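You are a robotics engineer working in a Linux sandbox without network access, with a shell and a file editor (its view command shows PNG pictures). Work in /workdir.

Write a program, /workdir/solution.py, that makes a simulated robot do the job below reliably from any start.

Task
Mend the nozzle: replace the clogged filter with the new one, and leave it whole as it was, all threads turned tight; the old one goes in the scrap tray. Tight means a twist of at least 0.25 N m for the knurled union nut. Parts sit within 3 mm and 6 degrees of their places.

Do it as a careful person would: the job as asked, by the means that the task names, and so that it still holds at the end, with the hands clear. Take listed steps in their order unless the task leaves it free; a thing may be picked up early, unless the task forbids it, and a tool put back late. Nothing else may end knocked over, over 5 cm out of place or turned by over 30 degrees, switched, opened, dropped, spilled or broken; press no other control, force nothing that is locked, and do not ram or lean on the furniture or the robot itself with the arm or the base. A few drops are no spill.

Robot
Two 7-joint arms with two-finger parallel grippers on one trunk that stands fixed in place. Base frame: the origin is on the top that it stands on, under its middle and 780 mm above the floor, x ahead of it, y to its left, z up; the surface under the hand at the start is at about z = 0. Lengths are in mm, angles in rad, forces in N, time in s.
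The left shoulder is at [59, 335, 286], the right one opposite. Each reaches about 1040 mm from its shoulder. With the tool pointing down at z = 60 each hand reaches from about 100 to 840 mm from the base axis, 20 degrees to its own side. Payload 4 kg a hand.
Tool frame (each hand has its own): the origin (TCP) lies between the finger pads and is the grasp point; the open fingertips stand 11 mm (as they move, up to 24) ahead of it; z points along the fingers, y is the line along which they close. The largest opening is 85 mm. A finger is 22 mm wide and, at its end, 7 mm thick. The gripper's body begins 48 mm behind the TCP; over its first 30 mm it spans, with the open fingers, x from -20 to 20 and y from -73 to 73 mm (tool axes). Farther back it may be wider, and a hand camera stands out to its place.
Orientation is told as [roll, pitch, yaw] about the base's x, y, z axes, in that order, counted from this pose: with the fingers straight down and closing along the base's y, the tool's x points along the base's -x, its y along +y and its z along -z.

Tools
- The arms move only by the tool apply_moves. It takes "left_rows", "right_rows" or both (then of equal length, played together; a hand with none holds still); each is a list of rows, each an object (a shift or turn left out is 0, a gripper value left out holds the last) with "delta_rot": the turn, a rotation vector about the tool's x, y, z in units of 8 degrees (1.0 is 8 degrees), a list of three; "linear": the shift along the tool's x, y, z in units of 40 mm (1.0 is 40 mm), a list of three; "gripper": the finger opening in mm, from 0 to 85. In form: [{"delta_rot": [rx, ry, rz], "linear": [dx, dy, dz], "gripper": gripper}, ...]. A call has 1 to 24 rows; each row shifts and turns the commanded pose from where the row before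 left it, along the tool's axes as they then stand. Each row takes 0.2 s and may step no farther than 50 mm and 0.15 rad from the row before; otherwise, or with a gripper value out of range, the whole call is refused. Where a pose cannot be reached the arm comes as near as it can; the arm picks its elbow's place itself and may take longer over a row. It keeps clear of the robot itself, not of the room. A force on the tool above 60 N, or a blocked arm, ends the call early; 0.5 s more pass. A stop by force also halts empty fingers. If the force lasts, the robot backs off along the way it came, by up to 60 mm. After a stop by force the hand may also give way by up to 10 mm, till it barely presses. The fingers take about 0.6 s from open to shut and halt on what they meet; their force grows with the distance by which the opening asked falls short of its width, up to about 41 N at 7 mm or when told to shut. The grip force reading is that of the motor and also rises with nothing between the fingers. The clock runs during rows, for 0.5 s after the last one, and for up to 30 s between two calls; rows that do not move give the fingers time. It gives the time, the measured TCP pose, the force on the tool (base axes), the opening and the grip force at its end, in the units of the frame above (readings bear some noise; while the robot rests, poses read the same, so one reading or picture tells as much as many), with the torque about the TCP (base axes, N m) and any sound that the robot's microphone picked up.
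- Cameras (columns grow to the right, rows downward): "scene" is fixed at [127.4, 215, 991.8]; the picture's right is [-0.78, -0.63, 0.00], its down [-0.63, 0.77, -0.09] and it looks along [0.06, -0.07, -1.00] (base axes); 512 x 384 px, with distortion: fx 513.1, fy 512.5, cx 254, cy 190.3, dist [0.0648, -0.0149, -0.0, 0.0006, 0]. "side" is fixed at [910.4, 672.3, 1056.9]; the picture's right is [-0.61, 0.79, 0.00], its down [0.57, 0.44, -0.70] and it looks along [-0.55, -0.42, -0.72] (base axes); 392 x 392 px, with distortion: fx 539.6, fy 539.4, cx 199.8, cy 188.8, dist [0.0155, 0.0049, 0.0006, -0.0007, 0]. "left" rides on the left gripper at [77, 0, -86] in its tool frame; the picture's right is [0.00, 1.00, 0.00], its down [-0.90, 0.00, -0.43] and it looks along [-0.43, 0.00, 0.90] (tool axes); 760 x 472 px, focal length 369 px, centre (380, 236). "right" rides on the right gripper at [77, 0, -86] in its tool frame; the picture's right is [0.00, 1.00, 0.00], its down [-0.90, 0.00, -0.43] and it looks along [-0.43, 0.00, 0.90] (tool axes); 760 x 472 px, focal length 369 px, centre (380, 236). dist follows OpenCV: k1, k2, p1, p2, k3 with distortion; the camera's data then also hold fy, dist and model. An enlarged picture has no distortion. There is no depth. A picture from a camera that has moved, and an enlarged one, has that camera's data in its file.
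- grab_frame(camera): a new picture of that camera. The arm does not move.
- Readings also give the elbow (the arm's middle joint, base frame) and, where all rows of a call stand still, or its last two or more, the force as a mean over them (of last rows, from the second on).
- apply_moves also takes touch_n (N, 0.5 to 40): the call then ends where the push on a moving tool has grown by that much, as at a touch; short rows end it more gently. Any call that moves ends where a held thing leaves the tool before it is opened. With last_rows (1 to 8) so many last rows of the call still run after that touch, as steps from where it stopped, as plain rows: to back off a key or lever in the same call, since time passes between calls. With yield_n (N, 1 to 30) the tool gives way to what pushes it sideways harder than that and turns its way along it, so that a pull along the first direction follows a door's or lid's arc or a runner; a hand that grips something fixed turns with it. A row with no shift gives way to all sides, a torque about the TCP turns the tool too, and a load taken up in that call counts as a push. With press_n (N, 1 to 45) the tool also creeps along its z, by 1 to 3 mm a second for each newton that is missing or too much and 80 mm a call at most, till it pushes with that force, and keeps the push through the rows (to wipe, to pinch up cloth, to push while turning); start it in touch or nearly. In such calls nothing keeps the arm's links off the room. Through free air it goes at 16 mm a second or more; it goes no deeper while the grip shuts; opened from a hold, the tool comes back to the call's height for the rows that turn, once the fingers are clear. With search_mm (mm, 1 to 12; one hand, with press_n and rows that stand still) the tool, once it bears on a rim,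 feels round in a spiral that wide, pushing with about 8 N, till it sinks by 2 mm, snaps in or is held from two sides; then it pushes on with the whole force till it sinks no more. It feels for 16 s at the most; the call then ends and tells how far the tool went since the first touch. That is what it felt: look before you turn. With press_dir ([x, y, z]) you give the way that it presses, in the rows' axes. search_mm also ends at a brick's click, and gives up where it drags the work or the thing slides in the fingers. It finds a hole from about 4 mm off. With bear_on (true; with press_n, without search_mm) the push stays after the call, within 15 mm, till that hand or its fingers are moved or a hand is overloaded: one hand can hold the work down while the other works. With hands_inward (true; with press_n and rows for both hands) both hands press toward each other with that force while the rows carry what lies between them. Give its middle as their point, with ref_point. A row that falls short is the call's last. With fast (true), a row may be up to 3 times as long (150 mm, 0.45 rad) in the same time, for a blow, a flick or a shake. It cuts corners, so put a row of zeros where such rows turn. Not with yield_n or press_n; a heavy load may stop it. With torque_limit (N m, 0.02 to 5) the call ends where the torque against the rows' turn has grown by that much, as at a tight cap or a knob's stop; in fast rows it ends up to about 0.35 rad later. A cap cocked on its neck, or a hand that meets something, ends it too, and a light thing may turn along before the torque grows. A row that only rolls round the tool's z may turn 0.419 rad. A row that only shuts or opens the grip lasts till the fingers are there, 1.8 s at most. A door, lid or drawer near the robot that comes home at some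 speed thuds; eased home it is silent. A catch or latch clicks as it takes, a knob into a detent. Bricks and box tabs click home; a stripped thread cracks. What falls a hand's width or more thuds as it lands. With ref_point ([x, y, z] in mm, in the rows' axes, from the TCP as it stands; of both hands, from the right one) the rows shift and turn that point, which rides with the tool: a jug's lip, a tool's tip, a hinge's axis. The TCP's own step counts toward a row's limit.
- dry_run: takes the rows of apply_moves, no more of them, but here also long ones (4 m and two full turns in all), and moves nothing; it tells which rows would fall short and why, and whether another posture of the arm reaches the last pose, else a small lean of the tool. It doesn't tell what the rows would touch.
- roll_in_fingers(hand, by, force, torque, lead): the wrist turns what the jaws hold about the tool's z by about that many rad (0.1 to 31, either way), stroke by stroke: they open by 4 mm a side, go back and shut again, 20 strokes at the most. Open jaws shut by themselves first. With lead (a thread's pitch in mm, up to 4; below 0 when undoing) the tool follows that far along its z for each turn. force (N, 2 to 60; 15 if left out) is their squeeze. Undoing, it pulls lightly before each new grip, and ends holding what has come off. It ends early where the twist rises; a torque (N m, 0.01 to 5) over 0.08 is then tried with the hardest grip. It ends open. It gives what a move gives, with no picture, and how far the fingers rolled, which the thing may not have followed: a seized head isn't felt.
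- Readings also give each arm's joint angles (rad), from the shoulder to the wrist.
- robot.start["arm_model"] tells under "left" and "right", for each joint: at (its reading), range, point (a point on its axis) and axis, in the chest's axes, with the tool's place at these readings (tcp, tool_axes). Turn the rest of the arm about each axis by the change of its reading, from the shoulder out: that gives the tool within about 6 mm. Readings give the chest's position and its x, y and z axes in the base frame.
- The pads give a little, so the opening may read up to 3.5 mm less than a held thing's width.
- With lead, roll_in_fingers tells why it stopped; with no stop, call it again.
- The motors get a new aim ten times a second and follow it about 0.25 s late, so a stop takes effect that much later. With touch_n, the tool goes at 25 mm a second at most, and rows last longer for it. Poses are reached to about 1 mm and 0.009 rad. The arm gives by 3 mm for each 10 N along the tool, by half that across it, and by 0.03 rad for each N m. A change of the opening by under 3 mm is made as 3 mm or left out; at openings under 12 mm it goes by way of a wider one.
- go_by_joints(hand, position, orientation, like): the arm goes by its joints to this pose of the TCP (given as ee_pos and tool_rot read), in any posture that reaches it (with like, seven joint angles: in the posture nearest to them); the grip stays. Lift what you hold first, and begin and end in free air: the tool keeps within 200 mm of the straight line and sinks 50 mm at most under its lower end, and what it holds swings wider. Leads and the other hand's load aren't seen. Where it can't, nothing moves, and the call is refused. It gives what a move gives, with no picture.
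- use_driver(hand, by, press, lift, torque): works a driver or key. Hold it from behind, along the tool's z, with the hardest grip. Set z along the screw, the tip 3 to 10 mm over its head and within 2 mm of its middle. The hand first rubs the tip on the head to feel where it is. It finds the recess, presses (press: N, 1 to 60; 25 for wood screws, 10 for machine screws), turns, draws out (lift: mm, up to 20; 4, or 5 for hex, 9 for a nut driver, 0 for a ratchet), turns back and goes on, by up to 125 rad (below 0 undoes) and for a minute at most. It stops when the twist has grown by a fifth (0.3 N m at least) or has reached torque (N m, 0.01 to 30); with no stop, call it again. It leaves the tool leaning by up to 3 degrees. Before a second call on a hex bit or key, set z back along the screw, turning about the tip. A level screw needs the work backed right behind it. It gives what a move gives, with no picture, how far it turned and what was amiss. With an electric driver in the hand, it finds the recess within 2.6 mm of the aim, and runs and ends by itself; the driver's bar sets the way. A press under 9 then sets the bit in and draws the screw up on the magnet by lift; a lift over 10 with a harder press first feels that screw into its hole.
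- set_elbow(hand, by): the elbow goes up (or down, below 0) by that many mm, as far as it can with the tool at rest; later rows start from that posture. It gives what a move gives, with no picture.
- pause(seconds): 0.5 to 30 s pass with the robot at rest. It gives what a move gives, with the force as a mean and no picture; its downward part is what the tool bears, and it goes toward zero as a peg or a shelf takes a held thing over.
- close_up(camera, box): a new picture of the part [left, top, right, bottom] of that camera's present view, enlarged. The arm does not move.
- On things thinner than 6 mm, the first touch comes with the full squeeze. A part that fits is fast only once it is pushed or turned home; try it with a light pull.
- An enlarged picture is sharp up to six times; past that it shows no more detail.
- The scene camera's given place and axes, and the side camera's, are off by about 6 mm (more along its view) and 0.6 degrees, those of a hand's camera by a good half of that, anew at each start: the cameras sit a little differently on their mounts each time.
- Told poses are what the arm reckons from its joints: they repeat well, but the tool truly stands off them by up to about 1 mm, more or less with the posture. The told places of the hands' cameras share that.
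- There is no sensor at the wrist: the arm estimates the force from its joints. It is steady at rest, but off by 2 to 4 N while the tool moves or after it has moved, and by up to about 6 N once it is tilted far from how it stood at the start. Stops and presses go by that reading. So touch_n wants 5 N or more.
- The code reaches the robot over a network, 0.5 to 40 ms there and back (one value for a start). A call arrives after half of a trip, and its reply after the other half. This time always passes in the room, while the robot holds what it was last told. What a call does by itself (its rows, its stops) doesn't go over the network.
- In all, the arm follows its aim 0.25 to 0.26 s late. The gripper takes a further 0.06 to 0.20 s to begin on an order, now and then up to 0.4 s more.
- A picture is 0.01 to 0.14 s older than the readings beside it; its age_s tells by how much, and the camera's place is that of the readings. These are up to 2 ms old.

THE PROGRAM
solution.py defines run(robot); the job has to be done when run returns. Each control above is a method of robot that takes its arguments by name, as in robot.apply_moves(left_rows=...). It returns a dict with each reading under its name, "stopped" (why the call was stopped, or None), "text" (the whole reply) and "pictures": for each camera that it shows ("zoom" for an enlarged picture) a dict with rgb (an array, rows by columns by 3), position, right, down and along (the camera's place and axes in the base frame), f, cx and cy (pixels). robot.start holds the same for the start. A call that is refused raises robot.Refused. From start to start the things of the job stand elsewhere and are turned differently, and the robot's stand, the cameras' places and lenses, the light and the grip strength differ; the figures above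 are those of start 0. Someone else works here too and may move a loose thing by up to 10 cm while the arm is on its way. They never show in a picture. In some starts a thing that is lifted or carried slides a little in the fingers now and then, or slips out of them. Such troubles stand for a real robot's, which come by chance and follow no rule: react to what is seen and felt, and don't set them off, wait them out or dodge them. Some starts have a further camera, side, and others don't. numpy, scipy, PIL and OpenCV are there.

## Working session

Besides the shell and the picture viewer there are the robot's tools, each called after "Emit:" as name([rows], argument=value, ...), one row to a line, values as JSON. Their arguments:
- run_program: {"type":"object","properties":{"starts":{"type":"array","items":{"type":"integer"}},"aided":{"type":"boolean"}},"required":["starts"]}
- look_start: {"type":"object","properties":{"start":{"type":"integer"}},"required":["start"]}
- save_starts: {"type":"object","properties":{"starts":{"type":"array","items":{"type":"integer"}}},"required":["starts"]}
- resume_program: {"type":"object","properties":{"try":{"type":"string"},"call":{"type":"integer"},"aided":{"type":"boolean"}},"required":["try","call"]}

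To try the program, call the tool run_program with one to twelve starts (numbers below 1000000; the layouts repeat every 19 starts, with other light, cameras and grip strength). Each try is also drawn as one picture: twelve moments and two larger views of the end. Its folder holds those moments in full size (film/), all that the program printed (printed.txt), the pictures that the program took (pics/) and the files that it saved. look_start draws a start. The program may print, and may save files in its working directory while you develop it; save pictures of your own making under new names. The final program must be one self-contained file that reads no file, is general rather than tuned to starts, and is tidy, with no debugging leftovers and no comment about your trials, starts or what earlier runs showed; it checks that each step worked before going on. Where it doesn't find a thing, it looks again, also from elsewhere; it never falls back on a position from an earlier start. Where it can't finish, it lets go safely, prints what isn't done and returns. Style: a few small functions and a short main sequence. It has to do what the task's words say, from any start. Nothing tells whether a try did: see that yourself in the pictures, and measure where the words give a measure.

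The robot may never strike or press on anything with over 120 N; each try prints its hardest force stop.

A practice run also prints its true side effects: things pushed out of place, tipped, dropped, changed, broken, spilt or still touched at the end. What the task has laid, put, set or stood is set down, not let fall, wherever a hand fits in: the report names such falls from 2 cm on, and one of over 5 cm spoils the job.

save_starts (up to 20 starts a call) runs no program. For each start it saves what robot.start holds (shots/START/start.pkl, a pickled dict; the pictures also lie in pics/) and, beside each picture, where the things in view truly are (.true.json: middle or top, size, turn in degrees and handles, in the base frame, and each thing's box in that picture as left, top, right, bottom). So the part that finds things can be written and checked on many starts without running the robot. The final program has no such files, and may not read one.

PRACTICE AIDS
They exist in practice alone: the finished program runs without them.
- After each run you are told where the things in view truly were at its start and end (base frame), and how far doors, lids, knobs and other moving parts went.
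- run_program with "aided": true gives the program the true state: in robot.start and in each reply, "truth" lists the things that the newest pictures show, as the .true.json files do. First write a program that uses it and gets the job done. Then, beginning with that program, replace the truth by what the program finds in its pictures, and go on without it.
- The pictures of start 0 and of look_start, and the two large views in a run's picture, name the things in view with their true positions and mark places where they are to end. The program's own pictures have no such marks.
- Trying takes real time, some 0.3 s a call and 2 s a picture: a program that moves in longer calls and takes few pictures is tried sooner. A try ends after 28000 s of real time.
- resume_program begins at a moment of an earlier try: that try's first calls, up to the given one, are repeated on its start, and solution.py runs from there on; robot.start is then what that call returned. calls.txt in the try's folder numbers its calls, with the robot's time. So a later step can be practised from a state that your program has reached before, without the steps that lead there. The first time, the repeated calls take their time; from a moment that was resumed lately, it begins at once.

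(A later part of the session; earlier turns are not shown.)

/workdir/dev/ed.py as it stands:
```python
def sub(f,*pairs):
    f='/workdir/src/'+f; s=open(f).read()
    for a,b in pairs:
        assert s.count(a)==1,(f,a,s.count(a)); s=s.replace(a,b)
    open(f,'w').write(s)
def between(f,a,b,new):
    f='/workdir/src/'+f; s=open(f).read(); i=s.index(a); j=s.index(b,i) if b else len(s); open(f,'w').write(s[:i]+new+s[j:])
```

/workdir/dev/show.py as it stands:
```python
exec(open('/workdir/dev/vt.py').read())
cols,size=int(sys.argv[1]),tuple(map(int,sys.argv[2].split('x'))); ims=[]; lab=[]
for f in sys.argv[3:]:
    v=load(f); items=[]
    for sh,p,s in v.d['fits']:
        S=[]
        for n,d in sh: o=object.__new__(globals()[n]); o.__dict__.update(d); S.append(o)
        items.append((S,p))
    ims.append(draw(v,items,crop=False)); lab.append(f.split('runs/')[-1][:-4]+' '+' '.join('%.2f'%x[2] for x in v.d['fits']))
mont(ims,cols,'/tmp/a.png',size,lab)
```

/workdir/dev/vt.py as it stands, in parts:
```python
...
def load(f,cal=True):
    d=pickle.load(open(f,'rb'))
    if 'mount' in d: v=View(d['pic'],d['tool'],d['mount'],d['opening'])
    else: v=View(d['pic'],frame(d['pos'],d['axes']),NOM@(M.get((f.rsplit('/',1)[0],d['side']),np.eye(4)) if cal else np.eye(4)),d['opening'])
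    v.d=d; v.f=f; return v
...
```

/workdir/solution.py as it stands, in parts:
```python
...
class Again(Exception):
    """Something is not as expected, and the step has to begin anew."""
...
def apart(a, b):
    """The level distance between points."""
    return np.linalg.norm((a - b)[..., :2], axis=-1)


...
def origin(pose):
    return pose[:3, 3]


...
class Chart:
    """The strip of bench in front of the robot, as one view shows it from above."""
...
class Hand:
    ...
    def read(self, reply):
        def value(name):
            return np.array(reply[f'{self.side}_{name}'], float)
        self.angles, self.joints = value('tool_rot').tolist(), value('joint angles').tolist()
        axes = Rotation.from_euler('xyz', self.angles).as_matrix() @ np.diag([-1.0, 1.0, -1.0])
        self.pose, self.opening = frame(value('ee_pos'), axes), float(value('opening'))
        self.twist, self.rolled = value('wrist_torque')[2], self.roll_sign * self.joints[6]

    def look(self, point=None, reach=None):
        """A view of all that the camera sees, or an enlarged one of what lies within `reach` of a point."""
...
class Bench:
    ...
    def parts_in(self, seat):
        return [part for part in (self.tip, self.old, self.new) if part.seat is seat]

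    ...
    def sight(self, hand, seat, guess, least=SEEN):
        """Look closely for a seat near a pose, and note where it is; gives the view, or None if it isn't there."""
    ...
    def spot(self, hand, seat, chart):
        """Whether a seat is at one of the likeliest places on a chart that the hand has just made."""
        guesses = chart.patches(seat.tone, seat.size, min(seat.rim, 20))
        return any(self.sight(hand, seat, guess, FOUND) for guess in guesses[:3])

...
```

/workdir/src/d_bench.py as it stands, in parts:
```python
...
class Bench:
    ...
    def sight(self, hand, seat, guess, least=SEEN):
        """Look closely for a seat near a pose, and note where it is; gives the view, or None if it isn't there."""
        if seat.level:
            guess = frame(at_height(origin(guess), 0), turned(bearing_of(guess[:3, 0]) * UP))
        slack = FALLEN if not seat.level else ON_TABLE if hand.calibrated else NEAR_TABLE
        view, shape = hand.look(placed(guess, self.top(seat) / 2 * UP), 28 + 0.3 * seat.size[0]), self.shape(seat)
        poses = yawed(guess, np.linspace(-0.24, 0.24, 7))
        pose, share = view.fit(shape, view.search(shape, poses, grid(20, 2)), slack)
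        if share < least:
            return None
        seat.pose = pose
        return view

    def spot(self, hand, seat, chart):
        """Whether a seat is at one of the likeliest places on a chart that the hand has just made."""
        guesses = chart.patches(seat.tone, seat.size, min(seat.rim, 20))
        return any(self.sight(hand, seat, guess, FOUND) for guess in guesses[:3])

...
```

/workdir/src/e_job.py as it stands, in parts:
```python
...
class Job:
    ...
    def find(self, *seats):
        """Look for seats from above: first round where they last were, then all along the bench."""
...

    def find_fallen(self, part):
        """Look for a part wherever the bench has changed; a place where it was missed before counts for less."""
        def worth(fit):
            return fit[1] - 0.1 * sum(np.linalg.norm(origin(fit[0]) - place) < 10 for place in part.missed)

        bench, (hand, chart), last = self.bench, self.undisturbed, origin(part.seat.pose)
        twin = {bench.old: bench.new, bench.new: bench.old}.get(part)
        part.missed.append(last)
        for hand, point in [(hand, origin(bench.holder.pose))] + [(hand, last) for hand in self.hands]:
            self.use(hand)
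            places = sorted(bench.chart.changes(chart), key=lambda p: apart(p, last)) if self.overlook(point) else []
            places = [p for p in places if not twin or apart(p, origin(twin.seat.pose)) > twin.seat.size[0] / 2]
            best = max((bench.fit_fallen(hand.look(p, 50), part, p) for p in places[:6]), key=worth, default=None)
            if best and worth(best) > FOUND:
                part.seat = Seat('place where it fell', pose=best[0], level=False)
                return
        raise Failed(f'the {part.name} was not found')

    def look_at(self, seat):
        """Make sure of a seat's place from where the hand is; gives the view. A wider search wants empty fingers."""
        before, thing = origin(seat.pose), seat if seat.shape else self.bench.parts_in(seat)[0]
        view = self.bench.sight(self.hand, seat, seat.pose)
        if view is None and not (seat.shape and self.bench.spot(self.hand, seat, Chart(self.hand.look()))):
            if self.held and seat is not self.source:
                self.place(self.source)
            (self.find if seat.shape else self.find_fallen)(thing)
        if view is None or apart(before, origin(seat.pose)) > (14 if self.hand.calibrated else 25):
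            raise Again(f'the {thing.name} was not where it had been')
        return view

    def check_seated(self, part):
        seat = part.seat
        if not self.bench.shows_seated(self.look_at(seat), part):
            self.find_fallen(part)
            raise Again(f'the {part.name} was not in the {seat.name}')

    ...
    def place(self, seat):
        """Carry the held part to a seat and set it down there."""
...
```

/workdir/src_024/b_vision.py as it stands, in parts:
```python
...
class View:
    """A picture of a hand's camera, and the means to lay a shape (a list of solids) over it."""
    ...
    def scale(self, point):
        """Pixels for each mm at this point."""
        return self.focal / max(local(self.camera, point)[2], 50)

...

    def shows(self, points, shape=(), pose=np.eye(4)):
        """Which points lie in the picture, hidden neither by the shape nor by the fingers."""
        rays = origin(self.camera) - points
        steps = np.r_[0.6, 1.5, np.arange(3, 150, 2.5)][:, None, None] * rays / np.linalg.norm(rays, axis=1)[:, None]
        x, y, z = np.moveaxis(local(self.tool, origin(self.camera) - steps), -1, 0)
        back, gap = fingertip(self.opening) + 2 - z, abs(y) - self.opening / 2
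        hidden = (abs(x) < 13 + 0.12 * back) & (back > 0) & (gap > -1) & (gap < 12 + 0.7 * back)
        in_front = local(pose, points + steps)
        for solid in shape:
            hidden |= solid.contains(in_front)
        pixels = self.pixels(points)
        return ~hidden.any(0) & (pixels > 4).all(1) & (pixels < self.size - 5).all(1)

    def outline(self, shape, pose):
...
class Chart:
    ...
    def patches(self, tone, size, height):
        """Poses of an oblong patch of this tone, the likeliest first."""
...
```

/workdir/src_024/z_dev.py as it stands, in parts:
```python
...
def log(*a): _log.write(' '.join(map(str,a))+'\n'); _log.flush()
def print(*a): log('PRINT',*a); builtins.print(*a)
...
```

Emit:
run_program(starts=[46,43], aided=true)

```text
start 46: the program ran to its end; ended at 420 s after 299 calls; force stops 0; side effects: none; picture: runs/026_start46/film.png
truly, at the start (base frame, mm): nozzle holder middle [137.0, -31.0, 32.0], turned -115.0 degrees; new filter middle [182.0, 131.0, 27.0], turned -101.0 degrees; nozzle tip middle [137.0, -31.0, 93.0], turned -115.0 degrees; knurled union nut middle [137.0, -31.0, 65.0], turned -115.0 degrees; scrap tray top [302.0, 158.0, 4.0], turned 143.0 degrees; first left bristle tips middle [433.0, -181.0, 148.0], slid to -0.0 (shut 0.0, open 28.0); second left bristle tips middle [467.0, -185.0, 148.0], slid to -0.0 (shut 0.0, open 28.0); first far bristle tips middle [496.0, -200.0, 148.0], slid to -0.0 (shut 0.0, open 28.0); near nipper jaw middle [457.0, -232.0, 171.0], turned to 7.0 degrees (shut 0.0, open 7.0); far nipper jaw middle [467.0, -232.0, 171.0], turned to 7.0 degrees (shut 0.0, open 7.0); first near bristle tips middle [414.0, -206.0, 147.0], slid to -0.0 (shut 0.0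, open 28.0); first left bristle tuft middle [433.0, -181.0, 116.0], turned to 0.0 degrees (shut 0.0, open 50.0); second left bristle tuft middle [467.0, -185.0, 116.0], turned to 0.0 degrees (shut 0.0, open 50.0); second far bristle tips middle [502.0, -231.0, 148.0], slid to -0.0 (shut 0.0, open 28.0); second near bristle tips middle [414.0, -238.0, 147.0], slid to -0.0 (shut 0.0, open 28.0); first far bristle tuft middle [496.0, -200.0, 115.0], turned to -0.0 degrees (shut 0.0, open 50.0)
truly, at the end (base frame, mm): nozzle holder middle [137.0, -32.0, 32.0], turned -116.0 degrees; new filter middle [137.0, -32.0, 71.0], turned -57.0 degrees; nozzle tip middle [137.0, -31.0, 93.0], turned -29.0 degrees; knurled union nut middle [137.0, -32.0, 65.0], turned 158.0 degrees; clogged filter middle [302.0, 158.0, 27.0], turned -30.0 degrees; scrap tray top [302.0, 158.0, 4.0], turned 143.0 degrees; near nipper jaw middle [457.0, -232.0, 171.0], turned to 7.0 degrees (shut 0.0, open 7.0); far nipper jaw middle [467.0, -232.0, 171.0], turned to 7.0 degrees (shut 0.0, open 7.0); second near bristle tips middle [414.0, -238.0, 147.0], slid to -0.0 (shut 0.0, open 28.0); first near bristle tips middle [414.0, -206.0, 147.0], slid to -0.0 (shut 0.0, open 28.0); second far bristle tips middle [502.0, -231.0, 148.0], slid to -0.0 (shut 0.0, open 28.0); first left bristle tips middle [433.0, -181.0, 148.0], slid to -0.0 (shut 0.0, open 28.0); first near bristle tuft middle [414.0, -206.0, 115.0], turned to 0.0 degrees (shut 0.0, open 50.0); first far bristle tips middle [496.0, -200.0, 148.0], slid to -0.0 (shut 0.0, open 28.0); second left bristle tips middle [467.0, -185.0, 148.0], slid to -0.0 (shut 0.0, open 28.0); air hose middle [389.0, -533.0, 82.0]
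truly, parts that move: first left bristle tips slides from 0 (shut) to 28 (open) mm: -0 at the start, -0 to -0 on the way, -0 at the end; second left bristle tips slides from 0 (shut) to 28 (open) mm: -0 at the start, -0 to -0 on the way, -0 at the end; first far bristle tips slides from 0 (shut) to 28 (open) mm: -0 at the start, -0 to -0 on the way, -0 at the end; near nipper jaw turns from 0 (shut) to 7 (open) degrees: 7 at the start, 7 to 7 on the way, 7 at the end; far nipper jaw turns from 0 (shut) to 7 (open) degrees: 7 at the start, 7 to 7 on the way, 7 at the end; first near bristle tips slides from 0 (shut) to 28 (open) mm: -0 at the start, -0 to -0 on the way, -0 at the end; first left bristle tuft turns from 0 (shut) to 50 (open) degrees: 0 at the start, 0 to 0 on the way, 0 at the end; second left bristle tuft turns from 0 (shut) to 50 (open) degrees: 0 at the start, 0 to 0 on the way, 0 at the end
The nozzle holder was not where it had been; trying again.
The scrap tray was not where it had been; trying again.
The filter stand was not where it had been; trying again.
The nozzle holder was not where it had been; trying again.
The nozzle tip was not where it had been; trying again.
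The nozzle is mended.

start 43: the program ran to its end; ended at 362 s after 249 calls; force stops 0; side effects: none; picture: runs/026_start43/film.png
truly, at the start (base frame, mm): nozzle holder middle [242.0, 254.0, 32.0], turned -39.0 degrees; new filter middle [211.0, 400.0, 27.0], turned -68.0 degrees; nozzle tip middle [242.0, 254.0, 93.0], turned -39.0 degrees; knurled union nut middle [242.0, 254.0, 65.0], turned -39.0 degrees; scrap tray top [347.0, 408.0, 4.0], turned -83.0 degrees; second near bristle tips middle [464.0, 12.0, 147.0], slid to -0.0 (shut 0.0, open 28.0); near nipper jaw middle [507.0, 18.0, 171.0], turned to 7.0 degrees (shut 0.0, open 7.0); first near bristle tips middle [464.0, 44.0, 147.0], slid to -0.0 (shut 0.0, open 28.0); far nipper jaw middle [517.0, 18.0, 171.0], turned to 7.0 degrees (shut 0.0, open 7.0); first left bristle tips middle [483.0, 69.0, 148.0], slid to -0.0 (shut 0.0, open 28.0); second near bristle tuft middle [464.0, 12.0, 115.0], turned to -0.0 degrees (shut 0.0, open 50.0); first near bristle tuft middle [464.0, 44.0, 115.0], turned to 0.0 degrees (shut 0.0, open 50.0); second left bristle tips middle [517.0, 65.0, 148.0], slid to -0.0 (shut 0.0, open 28.0); first left bristle tuft middle [483.0, 69.0, 116.0], turned to 0.0 degrees (shut 0.0, open 50.0); first far bristle tips middle [546.0, 50.0, 148.0], slid to -0.0 (shut 0.0, open 28.0); second far bristle tips middle [552.0, 19.0, 148.0], slid to -0.0 (shut 0.0, open 28.0)
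truly, at the end (base frame, mm): nozzle holder middle [242.0, 254.0, 32.0], turned -39.0 degrees; new filter middle [242.0, 254.0, 71.0], turned -69.0 degrees; nozzle tip middle [241.0, 255.0, 93.0], turned 6.0 degrees; knurled union nut middle [242.0, 254.0, 65.0], turned -166.0 degrees; clogged filter middle [351.0, 382.0, 27.0], turned -84.0 degrees; scrap tray top [347.0, 408.0, 4.0], turned -83.0 degrees; air hose middle [439.0, -283.0, 82.0]; pressure knob middle [350.0, -580.0, 112.0], turned to 200.0 degrees (shut 0.0, open 280.0); good bin middle [360.0, 560.0, 30.0], turned -88.0 degrees; finished component middle [401.0, -257.0, 27.0], turned -90.0 degrees; terminal block middle [456.0, -344.0, 7.0], turned -82.0 degrees; terminal block middle [474.0, -364.0, 7.0], turned -72.0 degrees; finished component middle [444.0, -257.0, 27.0], turned -91.0 degrees; reject bin middle [360.0, 690.0, 30.0], turned -90.0 degrees; air hose middle [537.0, -312.0, 34.0]; finished component middle [401.0, -224.0, 27.0], turned -91.0 degrees
truly, parts that move: second near bristle tips slides from 0 (shut) to 28 (open) mm: -0 at the start, -0 to -0 on the way, -0 at the end; near nipper jaw turns from 0 (shut) to 7 (open) degrees: 7 at the start, 7 to 7 on the way, 7 at the end; first near bristle tips slides from 0 (shut) to 28 (open) mm: -0 at the start, -0 to -0 on the way, -0 at the end; far nipper jaw turns from 0 (shut) to 7 (open) degrees: 7 at the start, 7 to 7 on the way, 7 at the end; first left bristle tips slides from 0 (shut) to 28 (open) mm: -0 at the start, -0 to -0 on the way, -0 at the end; second near bristle tuft turns from 0 (shut) to 50 (open) degrees: -0 at the start, -0 to -0 on the way, -0 at the end; first near bristle tuft turns from 0 (shut) to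 50 (open) degrees: 0 at the start, 0 to 0 on the way, 0 at the end; second left bristle tips slides from 0 (shut) to 28 (open) mm: -0 at the start, -0 to -0 on the way, -0 at the end
The nozzle holder was not where it had been; trying again.
The scrap tray was not where it had been; trying again.
The filter stand was not where it had been; trying again.
The nozzle holder was not where it had been; trying again.
The nozzle tip was not where it had been; trying again.
The nozzle is mended.
```

```bash
cd /workdir && grep -n -A28 'SHIFT tray' runs/026_start43/log.txt | cut -c1-200 | grep -v '^[0-9]*-  t' ; grep -n 'FIT sight n1 \|FIT sight n2 ' runs/026_start43/log.txt; for d in runs/02[0-6]*; do grep 'FIT sight n1 ' $d/log.txt | awk '{printf "%s ", $5}'; echo -n '| '; done
```

```text
124:SHIFT tray scrap tray [ -7.06 -47.75   0.  ]
125->> pick ['clogged filter', 'scrap tray'] 
126->> calibrate [] 
128-  PIC v18_sight.pkl
129-  FIT sight n10 share 0.82 at [241.25 255.04   0.21] yaw 140.7 tilt 0.2 moved [-0.51  0.37  0.21]
130-  FIT shows_seated n1 share 0.84 at [241.09 254.88  48.21] yaw 140.7 tilt 0.2 moved [-0.16 -0.16 -0.  ]
136->> place ['scrap tray'] 
139->> check_held ['scrap tray', ''] 
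141-  PIC v19_sight.pkl
142-  FIT sight n1 share 0.46 at [349.13 379.36  -0.15] yaw 92.8 tilt 0.0 moved [ 0.71  0.7  -0.15]
143-PRINT The scrap tray was not where it had been; trying again.
144->> place ['scrap tray'] 
147->> check_held ['scrap tray', ''] 
149-  PIC v20_sight.pkl
150-  FIT sight n1 share 0.52 at [350.81 380.83   0.67] yaw 97.0 tilt 0.1 moved [-0.31 -0.53  0.67]
151-  PIC v21_measure_grasp.pkl
152-  FIT fit_held n1 share 0.85 at [348.92 378.87  56.13] yaw 75.0 tilt 0.4 moved [-0.56 -0.7  -0.14]
11:  FIT sight n1 share 0.63 at [351.47 410.41  -0.91] yaw 99.3 tilt 0.4 moved [-0.53  0.41 -0.91]
142:  FIT sight n1 share 0.46 at [349.13 379.36  -0.15] yaw 92.8 tilt 0.0 moved [ 0.71  0.7  -0.15]
150:  FIT sight n1 share 0.52 at [350.81 380.83   0.67] yaw 97.0 tilt 0.1 moved [-0.31 -0.53  0.67]
165:  FIT sight n2 share 0.55 at [350.42 382.19   1.01] yaw 96.9 tilt 0.0 moved [-0.4  -0.64  1.01]
205:  FIT sight n2 share 0.85 at [210.61 399.86   0.05] yaw 111.7 tilt 0.0 moved [-0.03  0.06  0.05]
0.81 0.82 | 0.85 0.66 | 0.76 0.86 | 0.89 0.81 | 0.83 0.79 | 0.74 0.63 | 0.80 0.82 | 0.77 0.86 | 0.78 0.82 | 0.63 0.80 | 0.90 0.81 | 0.76 0.87 | | 0.82 0.82 | 0.85 0.79 | 0.82 0.82 | 0.79 0.79 | 0.85 0.28 0.70 0.80 | 0.89 0.40 0.87 0.89 | 0.41 0.43 0.46 0.12 0.70 0.36 0.69 0.73 | 0.89 0.22 0.85 0.69 | 0.86 0.25 0.36 0.87 0.78 | 0.77 0.33 0.77 0.90 | 0.89 0.40 0.87 0.80 | 0.84 0.46 0.74 0.92 0.91 0.92 | 0.89 0.43 0.78 0.87 | 0.72 0.33 0.85 0.88 | 0.83 0.37 0.73 0.81 | 0.66 0.40 0.70 0.78 | 0.63 0.46 0.52 | 0.71 0.28 0.70 0.71 | grep: runs/021_start77/log.txt: No such file or directory
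```

```bash
cd /workdir && python - <<'E'
exec(open('dev/ed.py').read())
between('e_job.py','    def look_at(self, seat):','    def check_seated(self, part):','''    def look_at(self, seat):
        """Make sure of a seat's place from where the hand is; gives the view."""
        before, thing = origin(seat.pose), seat if seat.shape else self.bench.parts_in(seat)[0]
        view = self.bench.sight(self.hand, seat, seat.pose)
        if view and apart(before, origin(seat.pose)) < (14 if self.hand.calibrated else 25):
            return view
        if seat.shape:
            self.find_moved(seat)
        elif view is None:
            self.find_fallen(thing)
        raise Again(f'the {thing.name} was not where it had been')

''')
sub('e_job.py',('    def find_fallen(self, part):','''    def find_moved(self, seat):
        """Look for a seat from where the hand is, and then, with empty fingers, from above."""
        if not self.bench.spot(self.hand, seat, Chart(self.hand.look())):
            if self.held and seat is not self.source:
                self.place(self.source)
            self.find(seat)

    def find_fallen(self, part):'''))
E
cat src/*.py dev/shift.py > solution.py && python -c "import solution" && awk 'length>120' src/[a-e]_*.py; rm -f log.txt
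```

```text
(no output)
```

Emit:
run_program(starts=[43,51,53,56], aided=true)

```text
start 43: the program ran to its end; ended at 385 s after 256 calls; force stops 0; side effects: none; picture: runs/027_start43/film.png
truly, at the start (base frame, mm): nozzle holder middle [242.0, 254.0, 32.0], turned -39.0 degrees; new filter middle [211.0, 400.0, 27.0], turned -68.0 degrees; nozzle tip middle [242.0, 254.0, 93.0], turned -39.0 degrees; knurled union nut middle [242.0, 254.0, 65.0], turned -39.0 degrees; scrap tray top [347.0, 408.0, 4.0], turned -83.0 degrees; second near bristle tips middle [464.0, 12.0, 147.0], slid to -0.0 (shut 0.0, open 28.0); near nipper jaw middle [507.0, 18.0, 171.0], turned to 7.0 degrees (shut 0.0, open 7.0); first near bristle tips middle [464.0, 44.0, 147.0], slid to -0.0 (shut 0.0, open 28.0); far nipper jaw middle [517.0, 18.0, 171.0], turned to 7.0 degrees (shut 0.0, open 7.0); first left bristle tips middle [483.0, 69.0, 148.0], slid to -0.0 (shut 0.0, open 28.0); second near bristle tuft middle [464.0, 12.0, 115.0], turned to -0.0 degrees (shut 0.0, open 50.0); first near bristle tuft middle [464.0, 44.0, 115.0], turned to 0.0 degrees (shut 0.0, open 50.0); second left bristle tips middle [517.0, 65.0, 148.0], slid to -0.0 (shut 0.0, open 28.0); first left bristle tuft middle [483.0, 69.0, 116.0], turned to 0.0 degrees (shut 0.0, open 50.0); first far bristle tips middle [546.0, 50.0, 148.0], slid to -0.0 (shut 0.0, open 28.0); second far bristle tips middle [552.0, 19.0, 148.0], slid to -0.0 (shut 0.0, open 28.0)
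truly, at the end (base frame, mm): nozzle holder middle [242.0, 254.0, 32.0], turned -39.0 degrees; new filter middle [242.0, 254.0, 71.0], turned -98.0 degrees; nozzle tip middle [242.0, 255.0, 93.0], turned -41.0 degrees; knurled union nut middle [242.0, 254.0, 65.0], turned 141.0 degrees; clogged filter middle [348.0, 408.0, 27.0], turned -24.0 degrees; scrap tray top [347.0, 408.0, 4.0], turned -83.0 degrees; air hose middle [439.0, -283.0, 82.0]; pressure knob middle [350.0, -580.0, 112.0], turned to 200.0 degrees (shut 0.0, open 280.0); good bin middle [360.0, 560.0, 30.0], turned -88.0 degrees; finished component middle [401.0, -257.0, 27.0], turned -90.0 degrees; terminal block middle [456.0, -344.0, 7.0], turned -82.0 degrees; finished component middle [444.0, -257.0, 27.0], turned -91.0 degrees; terminal block middle [474.0, -364.0, 7.0], turned -72.0 degrees; reject bin middle [360.0, 690.0, 30.0], turned -90.0 degrees; air hose middle [537.0, -312.0, 34.0]; finished component middle [401.0, -224.0, 27.0], turned -91.0 degrees
truly, parts that move: second near bristle tips slides from 0 (shut) to 28 (open) mm: -0 at the start, -0 to -0 on the way, -0 at the end; near nipper jaw turns from 0 (shut) to 7 (open) degrees: 7 at the start, 7 to 7 on the way, 7 at the end; first near bristle tips slides from 0 (shut) to 28 (open) mm: -0 at the start, -0 to -0 on the way, -0 at the end; far nipper jaw turns from 0 (shut) to 7 (open) degrees: 7 at the start, 7 to 7 on the way, 7 at the end; first left bristle tips slides from 0 (shut) to 28 (open) mm: -0 at the start, -0 to -0 on the way, -0 at the end; second near bristle tuft turns from 0 (shut) to 50 (open) degrees: -0 at the start, -0 to -0 on the way, -0 at the end; first near bristle tuft turns from 0 (shut) to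 50 (open) degrees: 0 at the start, 0 to 0 on the way, 0 at the end; second left bristle tips slides from 0 (shut) to 28 (open) mm: -0 at the start, -0 to -0 on the way, -0 at the end
The nozzle holder was not where it had been; trying again.
The scrap tray was not where it had been; trying again.
The scrap tray needs another grasp; trying again.
The filter stand was not where it had been; trying again.
The nozzle holder was not where it had been; trying again.
The nozzle tip was not where it had been; trying again.
The nozzle is mended.

start 51: the program ran to its end; ended at 368 s after 232 calls; force stops 0; side effects: none; picture: runs/027_start51/film.png
truly, at the start (base frame, mm): nozzle holder middle [319.0, 304.0, 32.0], turned -145.0 degrees; new filter middle [263.0, 479.0, 27.0], turned -99.0 degrees; nozzle tip middle [319.0, 304.0, 93.0], turned -145.0 degrees; knurled union nut middle [319.0, 304.0, 65.0], turned -145.0 degrees; scrap tray top [374.0, 480.0, 4.0], turned -93.0 degrees; second near bristle tips middle [464.0, 62.0, 147.0], slid to -0.0 (shut 0.0, open 28.0); first near bristle tips middle [464.0, 94.0, 147.0], slid to -0.0 (shut 0.0, open 28.0); near nipper jaw middle [507.0, 68.0, 171.0], turned to 7.0 degrees (shut 0.0, open 7.0); far nipper jaw middle [517.0, 68.0, 171.0], turned to 7.0 degrees (shut 0.0, open 7.0); second near bristle tuft middle [464.0, 62.0, 115.0], turned to -0.0 degrees (shut 0.0, open 50.0); first left bristle tips middle [483.0, 119.0, 148.0], slid to -0.0 (shut 0.0, open 28.0); first near bristle tuft middle [464.0, 94.0, 115.0], turned to 0.0 degrees (shut 0.0, open 50.0); second left bristle tips middle [517.0, 115.0, 148.0], slid to -0.0 (shut 0.0, open 28.0); first left bristle tuft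 middle [483.0, 119.0, 116.0], turned to 0.0 degrees (shut 0.0, open 50.0); second far bristle tips middle [552.0, 69.0, 148.0], slid to -0.0 (shut 0.0, open 28.0); first far bristle tips middle [546.0, 100.0, 148.0], slid to -0.0 (shut 0.0, open 28.0)
truly, at the end (base frame, mm): nozzle holder middle [319.0, 304.0, 32.0], turned -146.0 degrees; new filter middle [318.0, 304.0, 71.0], turned -174.0 degrees; nozzle tip middle [318.0, 304.0, 93.0], turned -163.0 degrees; knurled union nut middle [319.0, 304.0, 65.0], turned 19.0 degrees; clogged filter middle [374.0, 479.0, 27.0], turned -156.0 degrees; scrap tray top [374.0, 480.0, 4.0], turned -93.0 degrees; pressure knob middle [350.0, -530.0, 112.0], turned to 200.0 degrees (shut 0.0, open 280.0); air hose middle [439.0, -233.0, 82.0]; good bin middle [360.0, 610.0, 30.0], turned -88.0 degrees; terminal block middle [474.0, -314.0, 7.0], turned -72.0 degrees; terminal block middle [456.0, -294.0, 7.0], turned -82.0 degrees; filter stand middle [264.0, 479.0, 7.0], turned -99.0 degrees; finished component middle [401.0, -207.0, 27.0], turned -90.0 degrees; air hose middle [537.0, -262.0, 34.0]; reject bin middle [360.0, 740.0, 30.0], turned -90.0 degrees; finished component middle [444.0, -207.0, 27.0], turned -91.0 degrees
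truly, parts that move: second near bristle tips slides from 0 (shut) to 28 (open) mm: -0 at the start, -0 to -0 on the way, -0 at the end; first near bristle tips slides from 0 (shut) to 28 (open) mm: -0 at the start, -0 to -0 on the way, -0 at the end; near nipper jaw turns from 0 (shut) to 7 (open) degrees: 7 at the start, 7 to 7 on the way, 7 at the end; far nipper jaw turns from 0 (shut) to 7 (open) degrees: 7 at the start, 7 to 7 on the way, 7 at the end; second near bristle tuft turns from 0 (shut) to 50 (open) degrees: -0 at the start, -0 to -0 on the way, -0 at the end; first left bristle tips slides from 0 (shut) to 28 (open) mm: -0 at the start, -0 to -0 on the way, -0 at the end; first near bristle tuft turns from 0 (shut) to 50 (open) degrees: 0 at the start, 0 to 0 on the way, 0 at the end; second left bristle tips slides from 0 (shut) to 28 (open) mm: -0 at the start, -0 to -0 on the way, -0 at the end
The nozzle holder was not where it had been; trying again.
The scrap tray was not where it had been; trying again.
The filter stand was not where it had been; trying again.
The nozzle holder was not where it had been; trying again.
The nozzle tip was not where it had been; trying again.
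The nozzle is mended.

start 53: the program ran to its end; ended at 382 s after 252 calls; force stops 0; side effects: none; picture: runs/027_start53/film.png
truly, at the start (base frame, mm): nozzle holder middle [236.0, 326.0, 32.0], turned -58.0 degrees; new filter middle [172.0, 546.0, 27.0], turned -75.0 degrees; nozzle tip middle [236.0, 326.0, 93.0], turned -58.0 degrees; knurled union nut middle [236.0, 326.0, 65.0], turned -58.0 degrees; scrap tray top [300.0, 488.0, 4.0], turned 160.0 degrees; near nipper jaw middle [457.0, 118.0, 171.0], turned to 7.0 degrees (shut 0.0, open 7.0); second near bristle tips middle [414.0, 112.0, 147.0], slid to -0.0 (shut 0.0, open 28.0); far nipper jaw middle [467.0, 118.0, 171.0], turned to 7.0 degrees (shut 0.0, open 7.0); first near bristle tips middle [414.0, 144.0, 147.0], slid to -0.0 (shut 0.0, open 28.0); second near bristle tuft middle [414.0, 112.0, 115.0], turned to -0.0 degrees (shut 0.0, open 50.0); first left bristle tips middle [433.0, 169.0, 148.0], slid to -0.0 (shut 0.0, open 28.0); second far bristle tips middle [502.0, 119.0, 148.0], slid to -0.0 (shut 0.0, open 28.0); first near bristle tuft middle [414.0, 144.0, 115.0], turned to 0.0 degrees (shut 0.0, open 50.0); second left bristle tips middle [467.0, 165.0, 148.0], slid to -0.0 (shut 0.0, open 28.0); first far bristle tips middle [496.0, 150.0, 148.0], slid to -0.0 (shut 0.0, open 28.0); first left bristle tuft middle [433.0, 169.0, 116.0], turned to 0.0 degrees (shut 0.0, open 50.0)
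truly, at the end (base frame, mm): nozzle holder middle [236.0, 326.0, 32.0], turned -58.0 degrees; new filter middle [236.0, 326.0, 71.0], turned -151.0 degrees; nozzle tip middle [236.0, 326.0, 93.0], turned -59.0 degrees; knurled union nut middle [236.0, 326.0, 65.0], turned 131.0 degrees; clogged filter middle [301.0, 489.0, 27.0], turned -13.0 degrees; scrap tray top [300.0, 488.0, 4.0], turned 160.0 degrees; pressure knob middle [300.0, -480.0, 112.0], turned to 200.0 degrees (shut 0.0, open 280.0); good bin middle [310.0, 660.0, 30.0], turned -88.0 degrees; air hose middle [389.0, -183.0, 82.0]; orange tray middle [300.0, 488.0, 14.0], turned 160.0 degrees; filter stand middle [173.0, 546.0, 7.0], turned -75.0 degrees; air valve middle [300.0, -603.0, 100.0], turned to 90.0 degrees (shut 0.0, open 90.0); terminal block middle [424.0, -264.0, 7.0], turned -72.0 degrees; terminal block middle [406.0, -244.0, 7.0], turned -82.0 degrees; air hose middle [487.0, -212.0, 34.0]; reject bin middle [310.0, 790.0, 30.0], turned -90.0 degrees
truly, parts that move: near nipper jaw turns from 0 (shut) to 7 (open) degrees: 7 at the start, 7 to 7 on the way, 7 at the end; second near bristle tips slides from 0 (shut) to 28 (open) mm: -0 at the start, -0 to -0 on the way, -0 at the end; far nipper jaw turns from 0 (shut) to 7 (open) degrees: 7 at the start, 7 to 7 on the way, 7 at the end; first near bristle tips slides from 0 (shut) to 28 (open) mm: -0 at the start, -0 to -0 on the way, -0 at the end; second near bristle tuft turns from 0 (shut) to 50 (open) degrees: -0 at the start, -0 to -0 on the way, -0 at the end; first left bristle tips slides from 0 (shut) to 28 (open) mm: -0 at the start, -0 to -0 on the way, -0 at the end; second far bristle tips slides from 0 (shut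) to 28 (open) mm: -0 at the start, -0 to -0 on the way, -0 at the end; first near bristle tuft turns from 0 (shut) to 50 (open) degrees: 0 at the start, 0 to 0 on the way, 0 at the end
The nozzle holder was not where it had been; trying again.
The scrap tray was not where it had been; trying again.
The filter stand was not where it had been; trying again.
The nozzle holder was not where it had been; trying again.
The nozzle tip was not where it had been; trying again.
The nozzle is mended.

start 56: the program ran to its end; ended at 397 s after 282 calls; force stops 0; side effects: none; picture: runs/027_start56/film.png
truly, at the start (base frame, mm): nozzle holder middle [183.0, 210.0, 32.0], turned -123.0 degrees; new filter middle [198.0, 342.0, 27.0], turned -118.0 degrees; nozzle tip middle [183.0, 210.0, 93.0], turned -123.0 degrees; knurled union nut middle [183.0, 210.0, 65.0], turned -123.0 degrees; scrap tray top [300.0, 367.0, 4.0], turned -87.0 degrees; first left bristle tips middle [433.0, 19.0, 148.0], slid to -0.0 (shut 0.0, open 28.0); first near bristle tips middle [414.0, -6.0, 147.0], slid to -0.0 (shut 0.0, open 28.0); near nipper jaw middle [457.0, -32.0, 171.0], turned to 7.0 degrees (shut 0.0, open 7.0); far nipper jaw middle [467.0, -32.0, 171.0], turned to 7.0 degrees (shut 0.0, open 7.0); second near bristle tips middle [414.0, -38.0, 147.0], slid to -0.0 (shut 0.0, open 28.0); second left bristle tips middle [467.0, 15.0, 148.0], slid to -0.0 (shut 0.0, open 28.0); first left bristle tuft middle [433.0, 19.0, 116.0], turned to 0.0 degrees (shut 0.0, open 50.0); first near bristle tuft middle [414.0, -6.0, 115.0], turned to 0.0 degrees (shut 0.0, open 50.0); first far bristle tips middle [496.0, 0.0, 148.0], slid to -0.0 (shut 0.0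, open 28.0); second near bristle tuft middle [414.0, -38.0, 115.0], turned to -0.0 degrees (shut 0.0, open 50.0); second left bristle tuft middle [467.0, 15.0, 116.0], turned to 0.0 degrees (shut 0.0, open 50.0)
truly, at the end (base frame, mm): nozzle holder middle [183.0, 210.0, 32.0], turned -123.0 degrees; new filter middle [183.0, 210.0, 71.0], turned -117.0 degrees; nozzle tip middle [183.0, 210.0, 93.0], turned -121.0 degrees; knurled union nut middle [183.0, 210.0, 65.0], turned 66.0 degrees; clogged filter middle [300.0, 367.0, 27.0], turned -138.0 degrees; scrap tray top [300.0, 367.0, 4.0], turned -87.0 degrees; air hose middle [389.0, -333.0, 82.0]; air hose middle [487.0, -362.0, 34.0]; finished component middle [394.0, -307.0, 27.0], turned -91.0 degrees; reject bin middle [310.0, 640.0, 30.0], turned -90.0 degrees; finished component middle [351.0, -307.0, 27.0], turned -90.0 degrees; good bin middle [310.0, 510.0, 30.0], turned -88.0 degrees; terminal block middle [406.0, -394.0, 7.0], turned -82.0 degrees; finished component middle [351.0, -274.0, 27.0], turned -91.0 degrees; terminal block middle [424.0, -414.0, 7.0], turned -72.0 degrees; finished component middle [448.0, -342.0, 3.0], turned -88.0 degrees
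truly, parts that move: first left bristle tips slides from 0 (shut) to 28 (open) mm: -0 at the start, -0 to -0 on the way, -0 at the end; first near bristle tips slides from 0 (shut) to 28 (open) mm: -0 at the start, -0 to -0 on the way, -0 at the end; near nipper jaw turns from 0 (shut) to 7 (open) degrees: 7 at the start, 7 to 7 on the way, 7 at the end; far nipper jaw turns from 0 (shut) to 7 (open) degrees: 7 at the start, 7 to 7 on the way, 7 at the end; second near bristle tips slides from 0 (shut) to 28 (open) mm: -0 at the start, -0 to -0 on the way, -0 at the end; second left bristle tips slides from 0 (shut) to 28 (open) mm: -0 at the start, -0 to -0 on the way, -0 at the end; first left bristle tuft turns from 0 (shut) to 50 (open) degrees: 0 at the start, 0 to 0 on the way, 0 at the end; first near bristle tuft turns from 0 (shut) to 50 (open) degrees: 0 at the start, 0 to 0 on the way, 0 at the end
The nozzle holder was not where it had been; trying again.
The scrap tray was not where it had been; trying again.
The filter stand was not where it had been; trying again.
The nozzle holder was not where it had been; trying again.
The nozzle holder was not where it had been; trying again.
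The nozzle tip was not where it had been; trying again.
The nozzle is mended.
```

```bash
cd /workdir && grep -A26 'SHIFT holder2' runs/027_start56/log.txt | cut -c1-170; cp -r src src_027; cat src/[a-e]_*.py > solution.py; python -c "import solution"; wc -l solution.py; grep -n -i 'truth\|open(\|pickle\|aided\|debug' solution.py; python -m pyflakes solution.py 2>&1 | head -3
```

```text
SHIFT holder2 nozzle holder [62.26 20.64  0.  ]
>> place ['nozzle holder'] 
  t219.8 r p[197.8 341.  137.2] h1.31 l0.002 o15.7 F[0.6, -0.5, 0.6] Tz-0.05 q3 0.45 q7 0.075  new [198, 341, 116] y-118 t0
  t221.6 r p[244.4 229.8 136.4] h1.31 l0.002 o15.7 F[-2.3, 2.4, -1.7] Tz-0.14 q3 0.468 q7 0.3  new [244, 230, 115] y-118 t0
>> check_held ['nozzle holder', ''] 
  t222.3 r p[244.4 230.  136.2] h1.31 l0.002 o15.7 F[-2.3, 2.5, -1.8] Tz-0.15 q3 0.468 q7 0.298  
  PIC v31_sight.pkl
  FIT sight n9 share 0.13 at [242.21 248.52   0.02] yaw 17.8 tilt 0.0 moved [-0.65 -0.32  0.02]
  PIC v32_find_moved.pkl
  PIC v33_sight.pkl
  FIT sight n9 share 0.30 at [438.05 167.48   0.03] yaw 86.0 tilt 0.0 moved [ 0.05 -0.52  0.03]
  PIC v34_sight.pkl
  FIT sight n9 share 0.59 at [502.5   46.22   0.03] yaw -0.0 tilt 0.0 moved [0.5  0.22 0.03]
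PRINT The nozzle holder was not where it had been; trying again.
>> place ['nozzle holder'] 
  t224.6 r p[244.3 229.9 137.1] h1.31 l0.002 o15.7 F[-1.1, 2.0, -0.3] Tz-0.14 q3 0.468 q7 0.298  
  t227.7 r p[501.9  45.2 135.1] h1.05 l0.003 o15.7 F[-0.6, 0.2, -0.9] Tz-0.04 q3 0.531 q7 0.628  new [502, 45, 114] y-133 t0
>> check_held ['nozzle holder', ''] 
  t228.4 r p[501.7  45.4 135.5] h1.05 l0.004 o15.7 F[-0.5, 0.2, -0.8] Tz-0.04 q3 0.531 q7 0.628  
  PIC v35_sight.pkl
  FIT sight n9 share 0.33 at [487.85  55.71  -0.19] yaw 0.5 tilt 0.0 moved [-0.64 -0.51 -0.19]
  PIC v36_find_moved.pkl
  PIC v37_sight.pkl
  FIT sight n9 share 0.18 at [450.28 134.32  -0.07] yaw -2.2 tilt 0.0 moved [ 0.28  0.32 -0.07]
  PIC v38_sight.pkl
  FIT sight n9 share 0.30 at [515.82  16.12   0.07] yaw 91.0 tilt 0.0 moved [-0.18  0.12  0.07]
>> place ['filter stand'] 
1101 solution.py
python3.13: No module named pyflakes
```

```bash
cd /workdir && python dev/show.py 2 640x400 runs/027_start56/v3[1-4]_*.pkl; grep -A3 'PIC v34' runs/027_start56/log.txt | head -3; python - <<'E'
import glob,re
# shares of all sightings made while searching, by place
for d in sorted(glob.glob('/workdir/runs/0[12]*')):
    try: L=open(d+'/log.txt').read().split('\n')
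    except: continue
    for l in L:
        m=re.match(r'  FIT sight n(\d+) share ([\d.]+) at \[ *([-\d.]+) +([-\d.]+)',l)
        if m and float(m[3])>400 and float(m[2])>0.42: print(d[-12:],l[:70])
E
```

```text
  PIC v34_sight.pkl
  FIT sight n9 share 0.59 at [502.5   46.22   0.03] yaw -0.0 tilt 0.0 moved [0.5  0.22 0.03]
PRINT The nozzle holder was not where it had been; trying again.
/024_start46   FIT sight n13 share 0.45 at [496.46 204.64  -4.77] yaw 90.2 tilt 1.1
/025_start46   FIT sight n13 share 0.44 at [497.59 198.26  -8.39] yaw 90.2 tilt 1.0
/025_start46   FIT sight n13 share 0.43 at [499.98 200.4   -4.24] yaw 90.3 tilt 0.3
/025_start46   FIT sight n13 share 0.45 at [497.45 188.99 -11.75] yaw 90.2 tilt 0.7
/026_start46   FIT sight n13 share 0.45 at [497.52 202.69  -8.07] yaw 90.3 tilt 1.1
/026_start46   FIT sight n13 share 0.43 at [499.99 200.37  -4.3 ] yaw 90.3 tilt 0.3
/027_start56   FIT sight n9 share 0.59 at [502.5   46.22   0.03] yaw -0.0 tilt 0.0 
```

View /tmp/a.png

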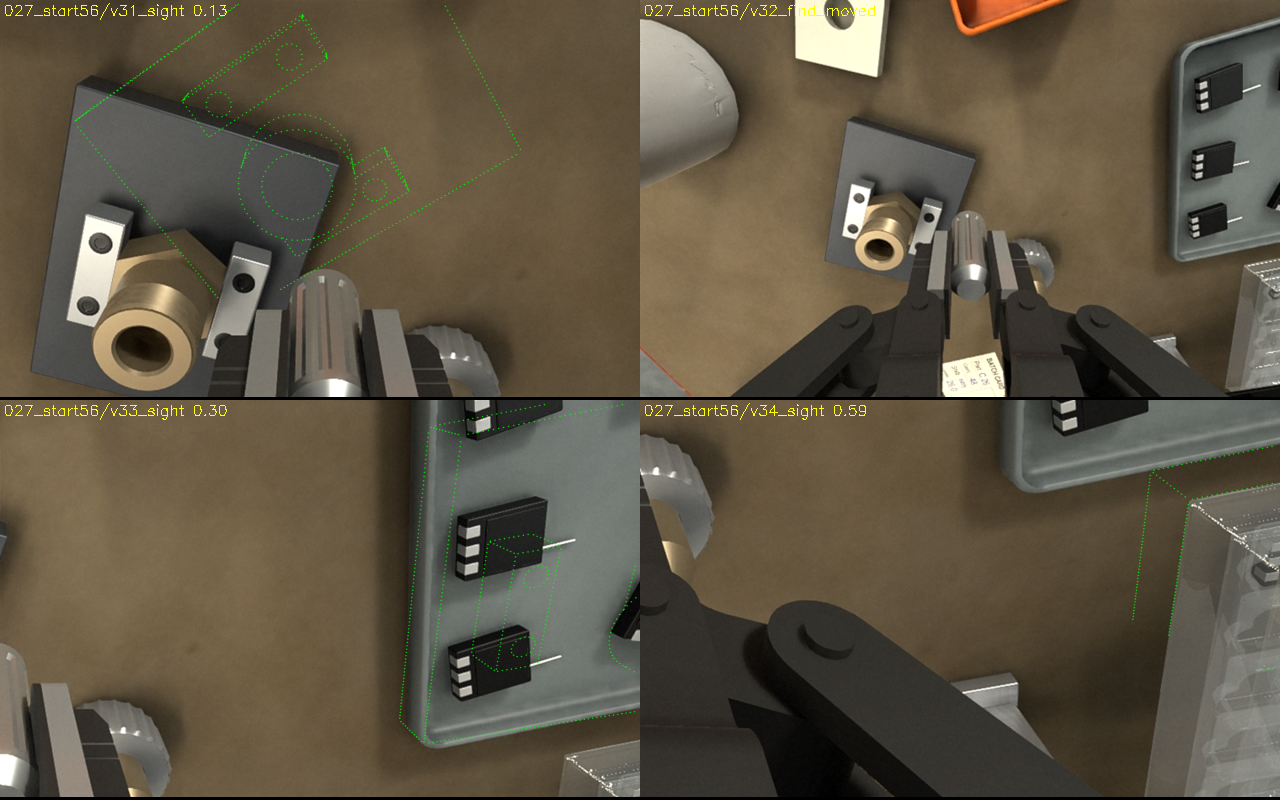

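```bash
cd /workdir && python - <<'E'
exec(open('dev/ed.py').read())
sub('b_vision.py',
('''    def shows(self, points, shape=(), pose=np.eye(4)):''','''    def frames(self, points):
        pixels = self.pixels(points)
        return ((pixels > 4) & (pixels < self.size - 5)).all(-1)

    def shows(self, points, shape=(), pose=np.eye(4)):'''),
('''        pixels = self.pixels(points)
        return ~hidden.any(0) & (pixels > 4).all(1) & (pixels < self.size - 5).all(1)
''','''        return ~hidden.any(0) & self.frames(points)
'''))
sub('d_bench.py',
('''        if share < least:
            return None''','''        if share < least or not view.frames(origin(pose)):
            return None'''),
('''        """Whether a seat is at one of the likeliest places on a chart that the hand has just made."""
        guesses = chart.patches(seat.tone, seat.size, min(seat.rim, 20))
''','''        """Whether a seat is at one of the likeliest places on a fresh chart, not far from where it last was."""
        guesses = [guess for guess in chart.patches(seat.tone, seat.size, min(seat.rim, 20))
                   if seat.pose is None or apart(origin(guess), origin(seat.pose)) < 150]
'''))
E
cat src/[a-e]_*.py > solution.py; python - <<'E'
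import glob,pickle,numpy as np,solution as S
n=0; low=[]
for f in sorted(glob.glob('runs/01[3-9]*/v*_sight.pkl')+glob.glob('runs/02*/v*_sight.pkl')):
    d=pickle.load(open(f,'rb'))
    if not d['fits']: continue
    sh,p,share=d['fits'][0]
    if share<0.45: continue
    v=S.View(d['pic'],d['tool'],d['mount'],d['opening']); n+=1
    px=v.pixels(S.origin(p)); m=min(px.min(),(v.size-px).min())/v.scale(S.origin(p))
    low.append((round(m,1),f,round(share,2),len(sh)))
print(n); [print(x) for x in sorted(low)[:12]]
E
```

```text
1547
(np.float64(-21.2), 'runs/025_start46/v03_sight.pkl', 0.45, 13)
(np.float64(-13.0), 'runs/027_start56/v34_sight.pkl', 0.59, 9)
(np.float64(20.3), 'runs/015_start35/v29_sight.pkl', 0.9, 1)
(np.float64(23.9), 'runs/027_start56/v29_sight.pkl', 0.91, 3)
(np.float64(25.3), 'runs/015_start38/v20_sight.pkl', 0.87, 1)
(np.float64(26.1), 'runs/015_start32/v23_sight.pkl', 0.84, 1)
(np.float64(26.1), 'runs/015_start32/v24_sight.pkl', 0.83, 1)
(np.float64(26.2), 'runs/015_start32/v26_sight.pkl', 0.84, 1)
(np.float64(26.3), 'runs/015_start32/v25_sight.pkl', 0.84, 1)
(np.float64(27.0), 'runs/020_start77/v24_sight.pkl', 0.72, 3)
(np.float64(27.1), 'runs/015_start32/v22_sight.pkl', 0.84, 1)
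(np.float64(27.9), 'runs/024_start58/v43_sight.pkl', 0.92, 1)
```

```bash
cd /workdir && cat src/*.py dev/shift.py > solution.py
```

```text
(no output)
```

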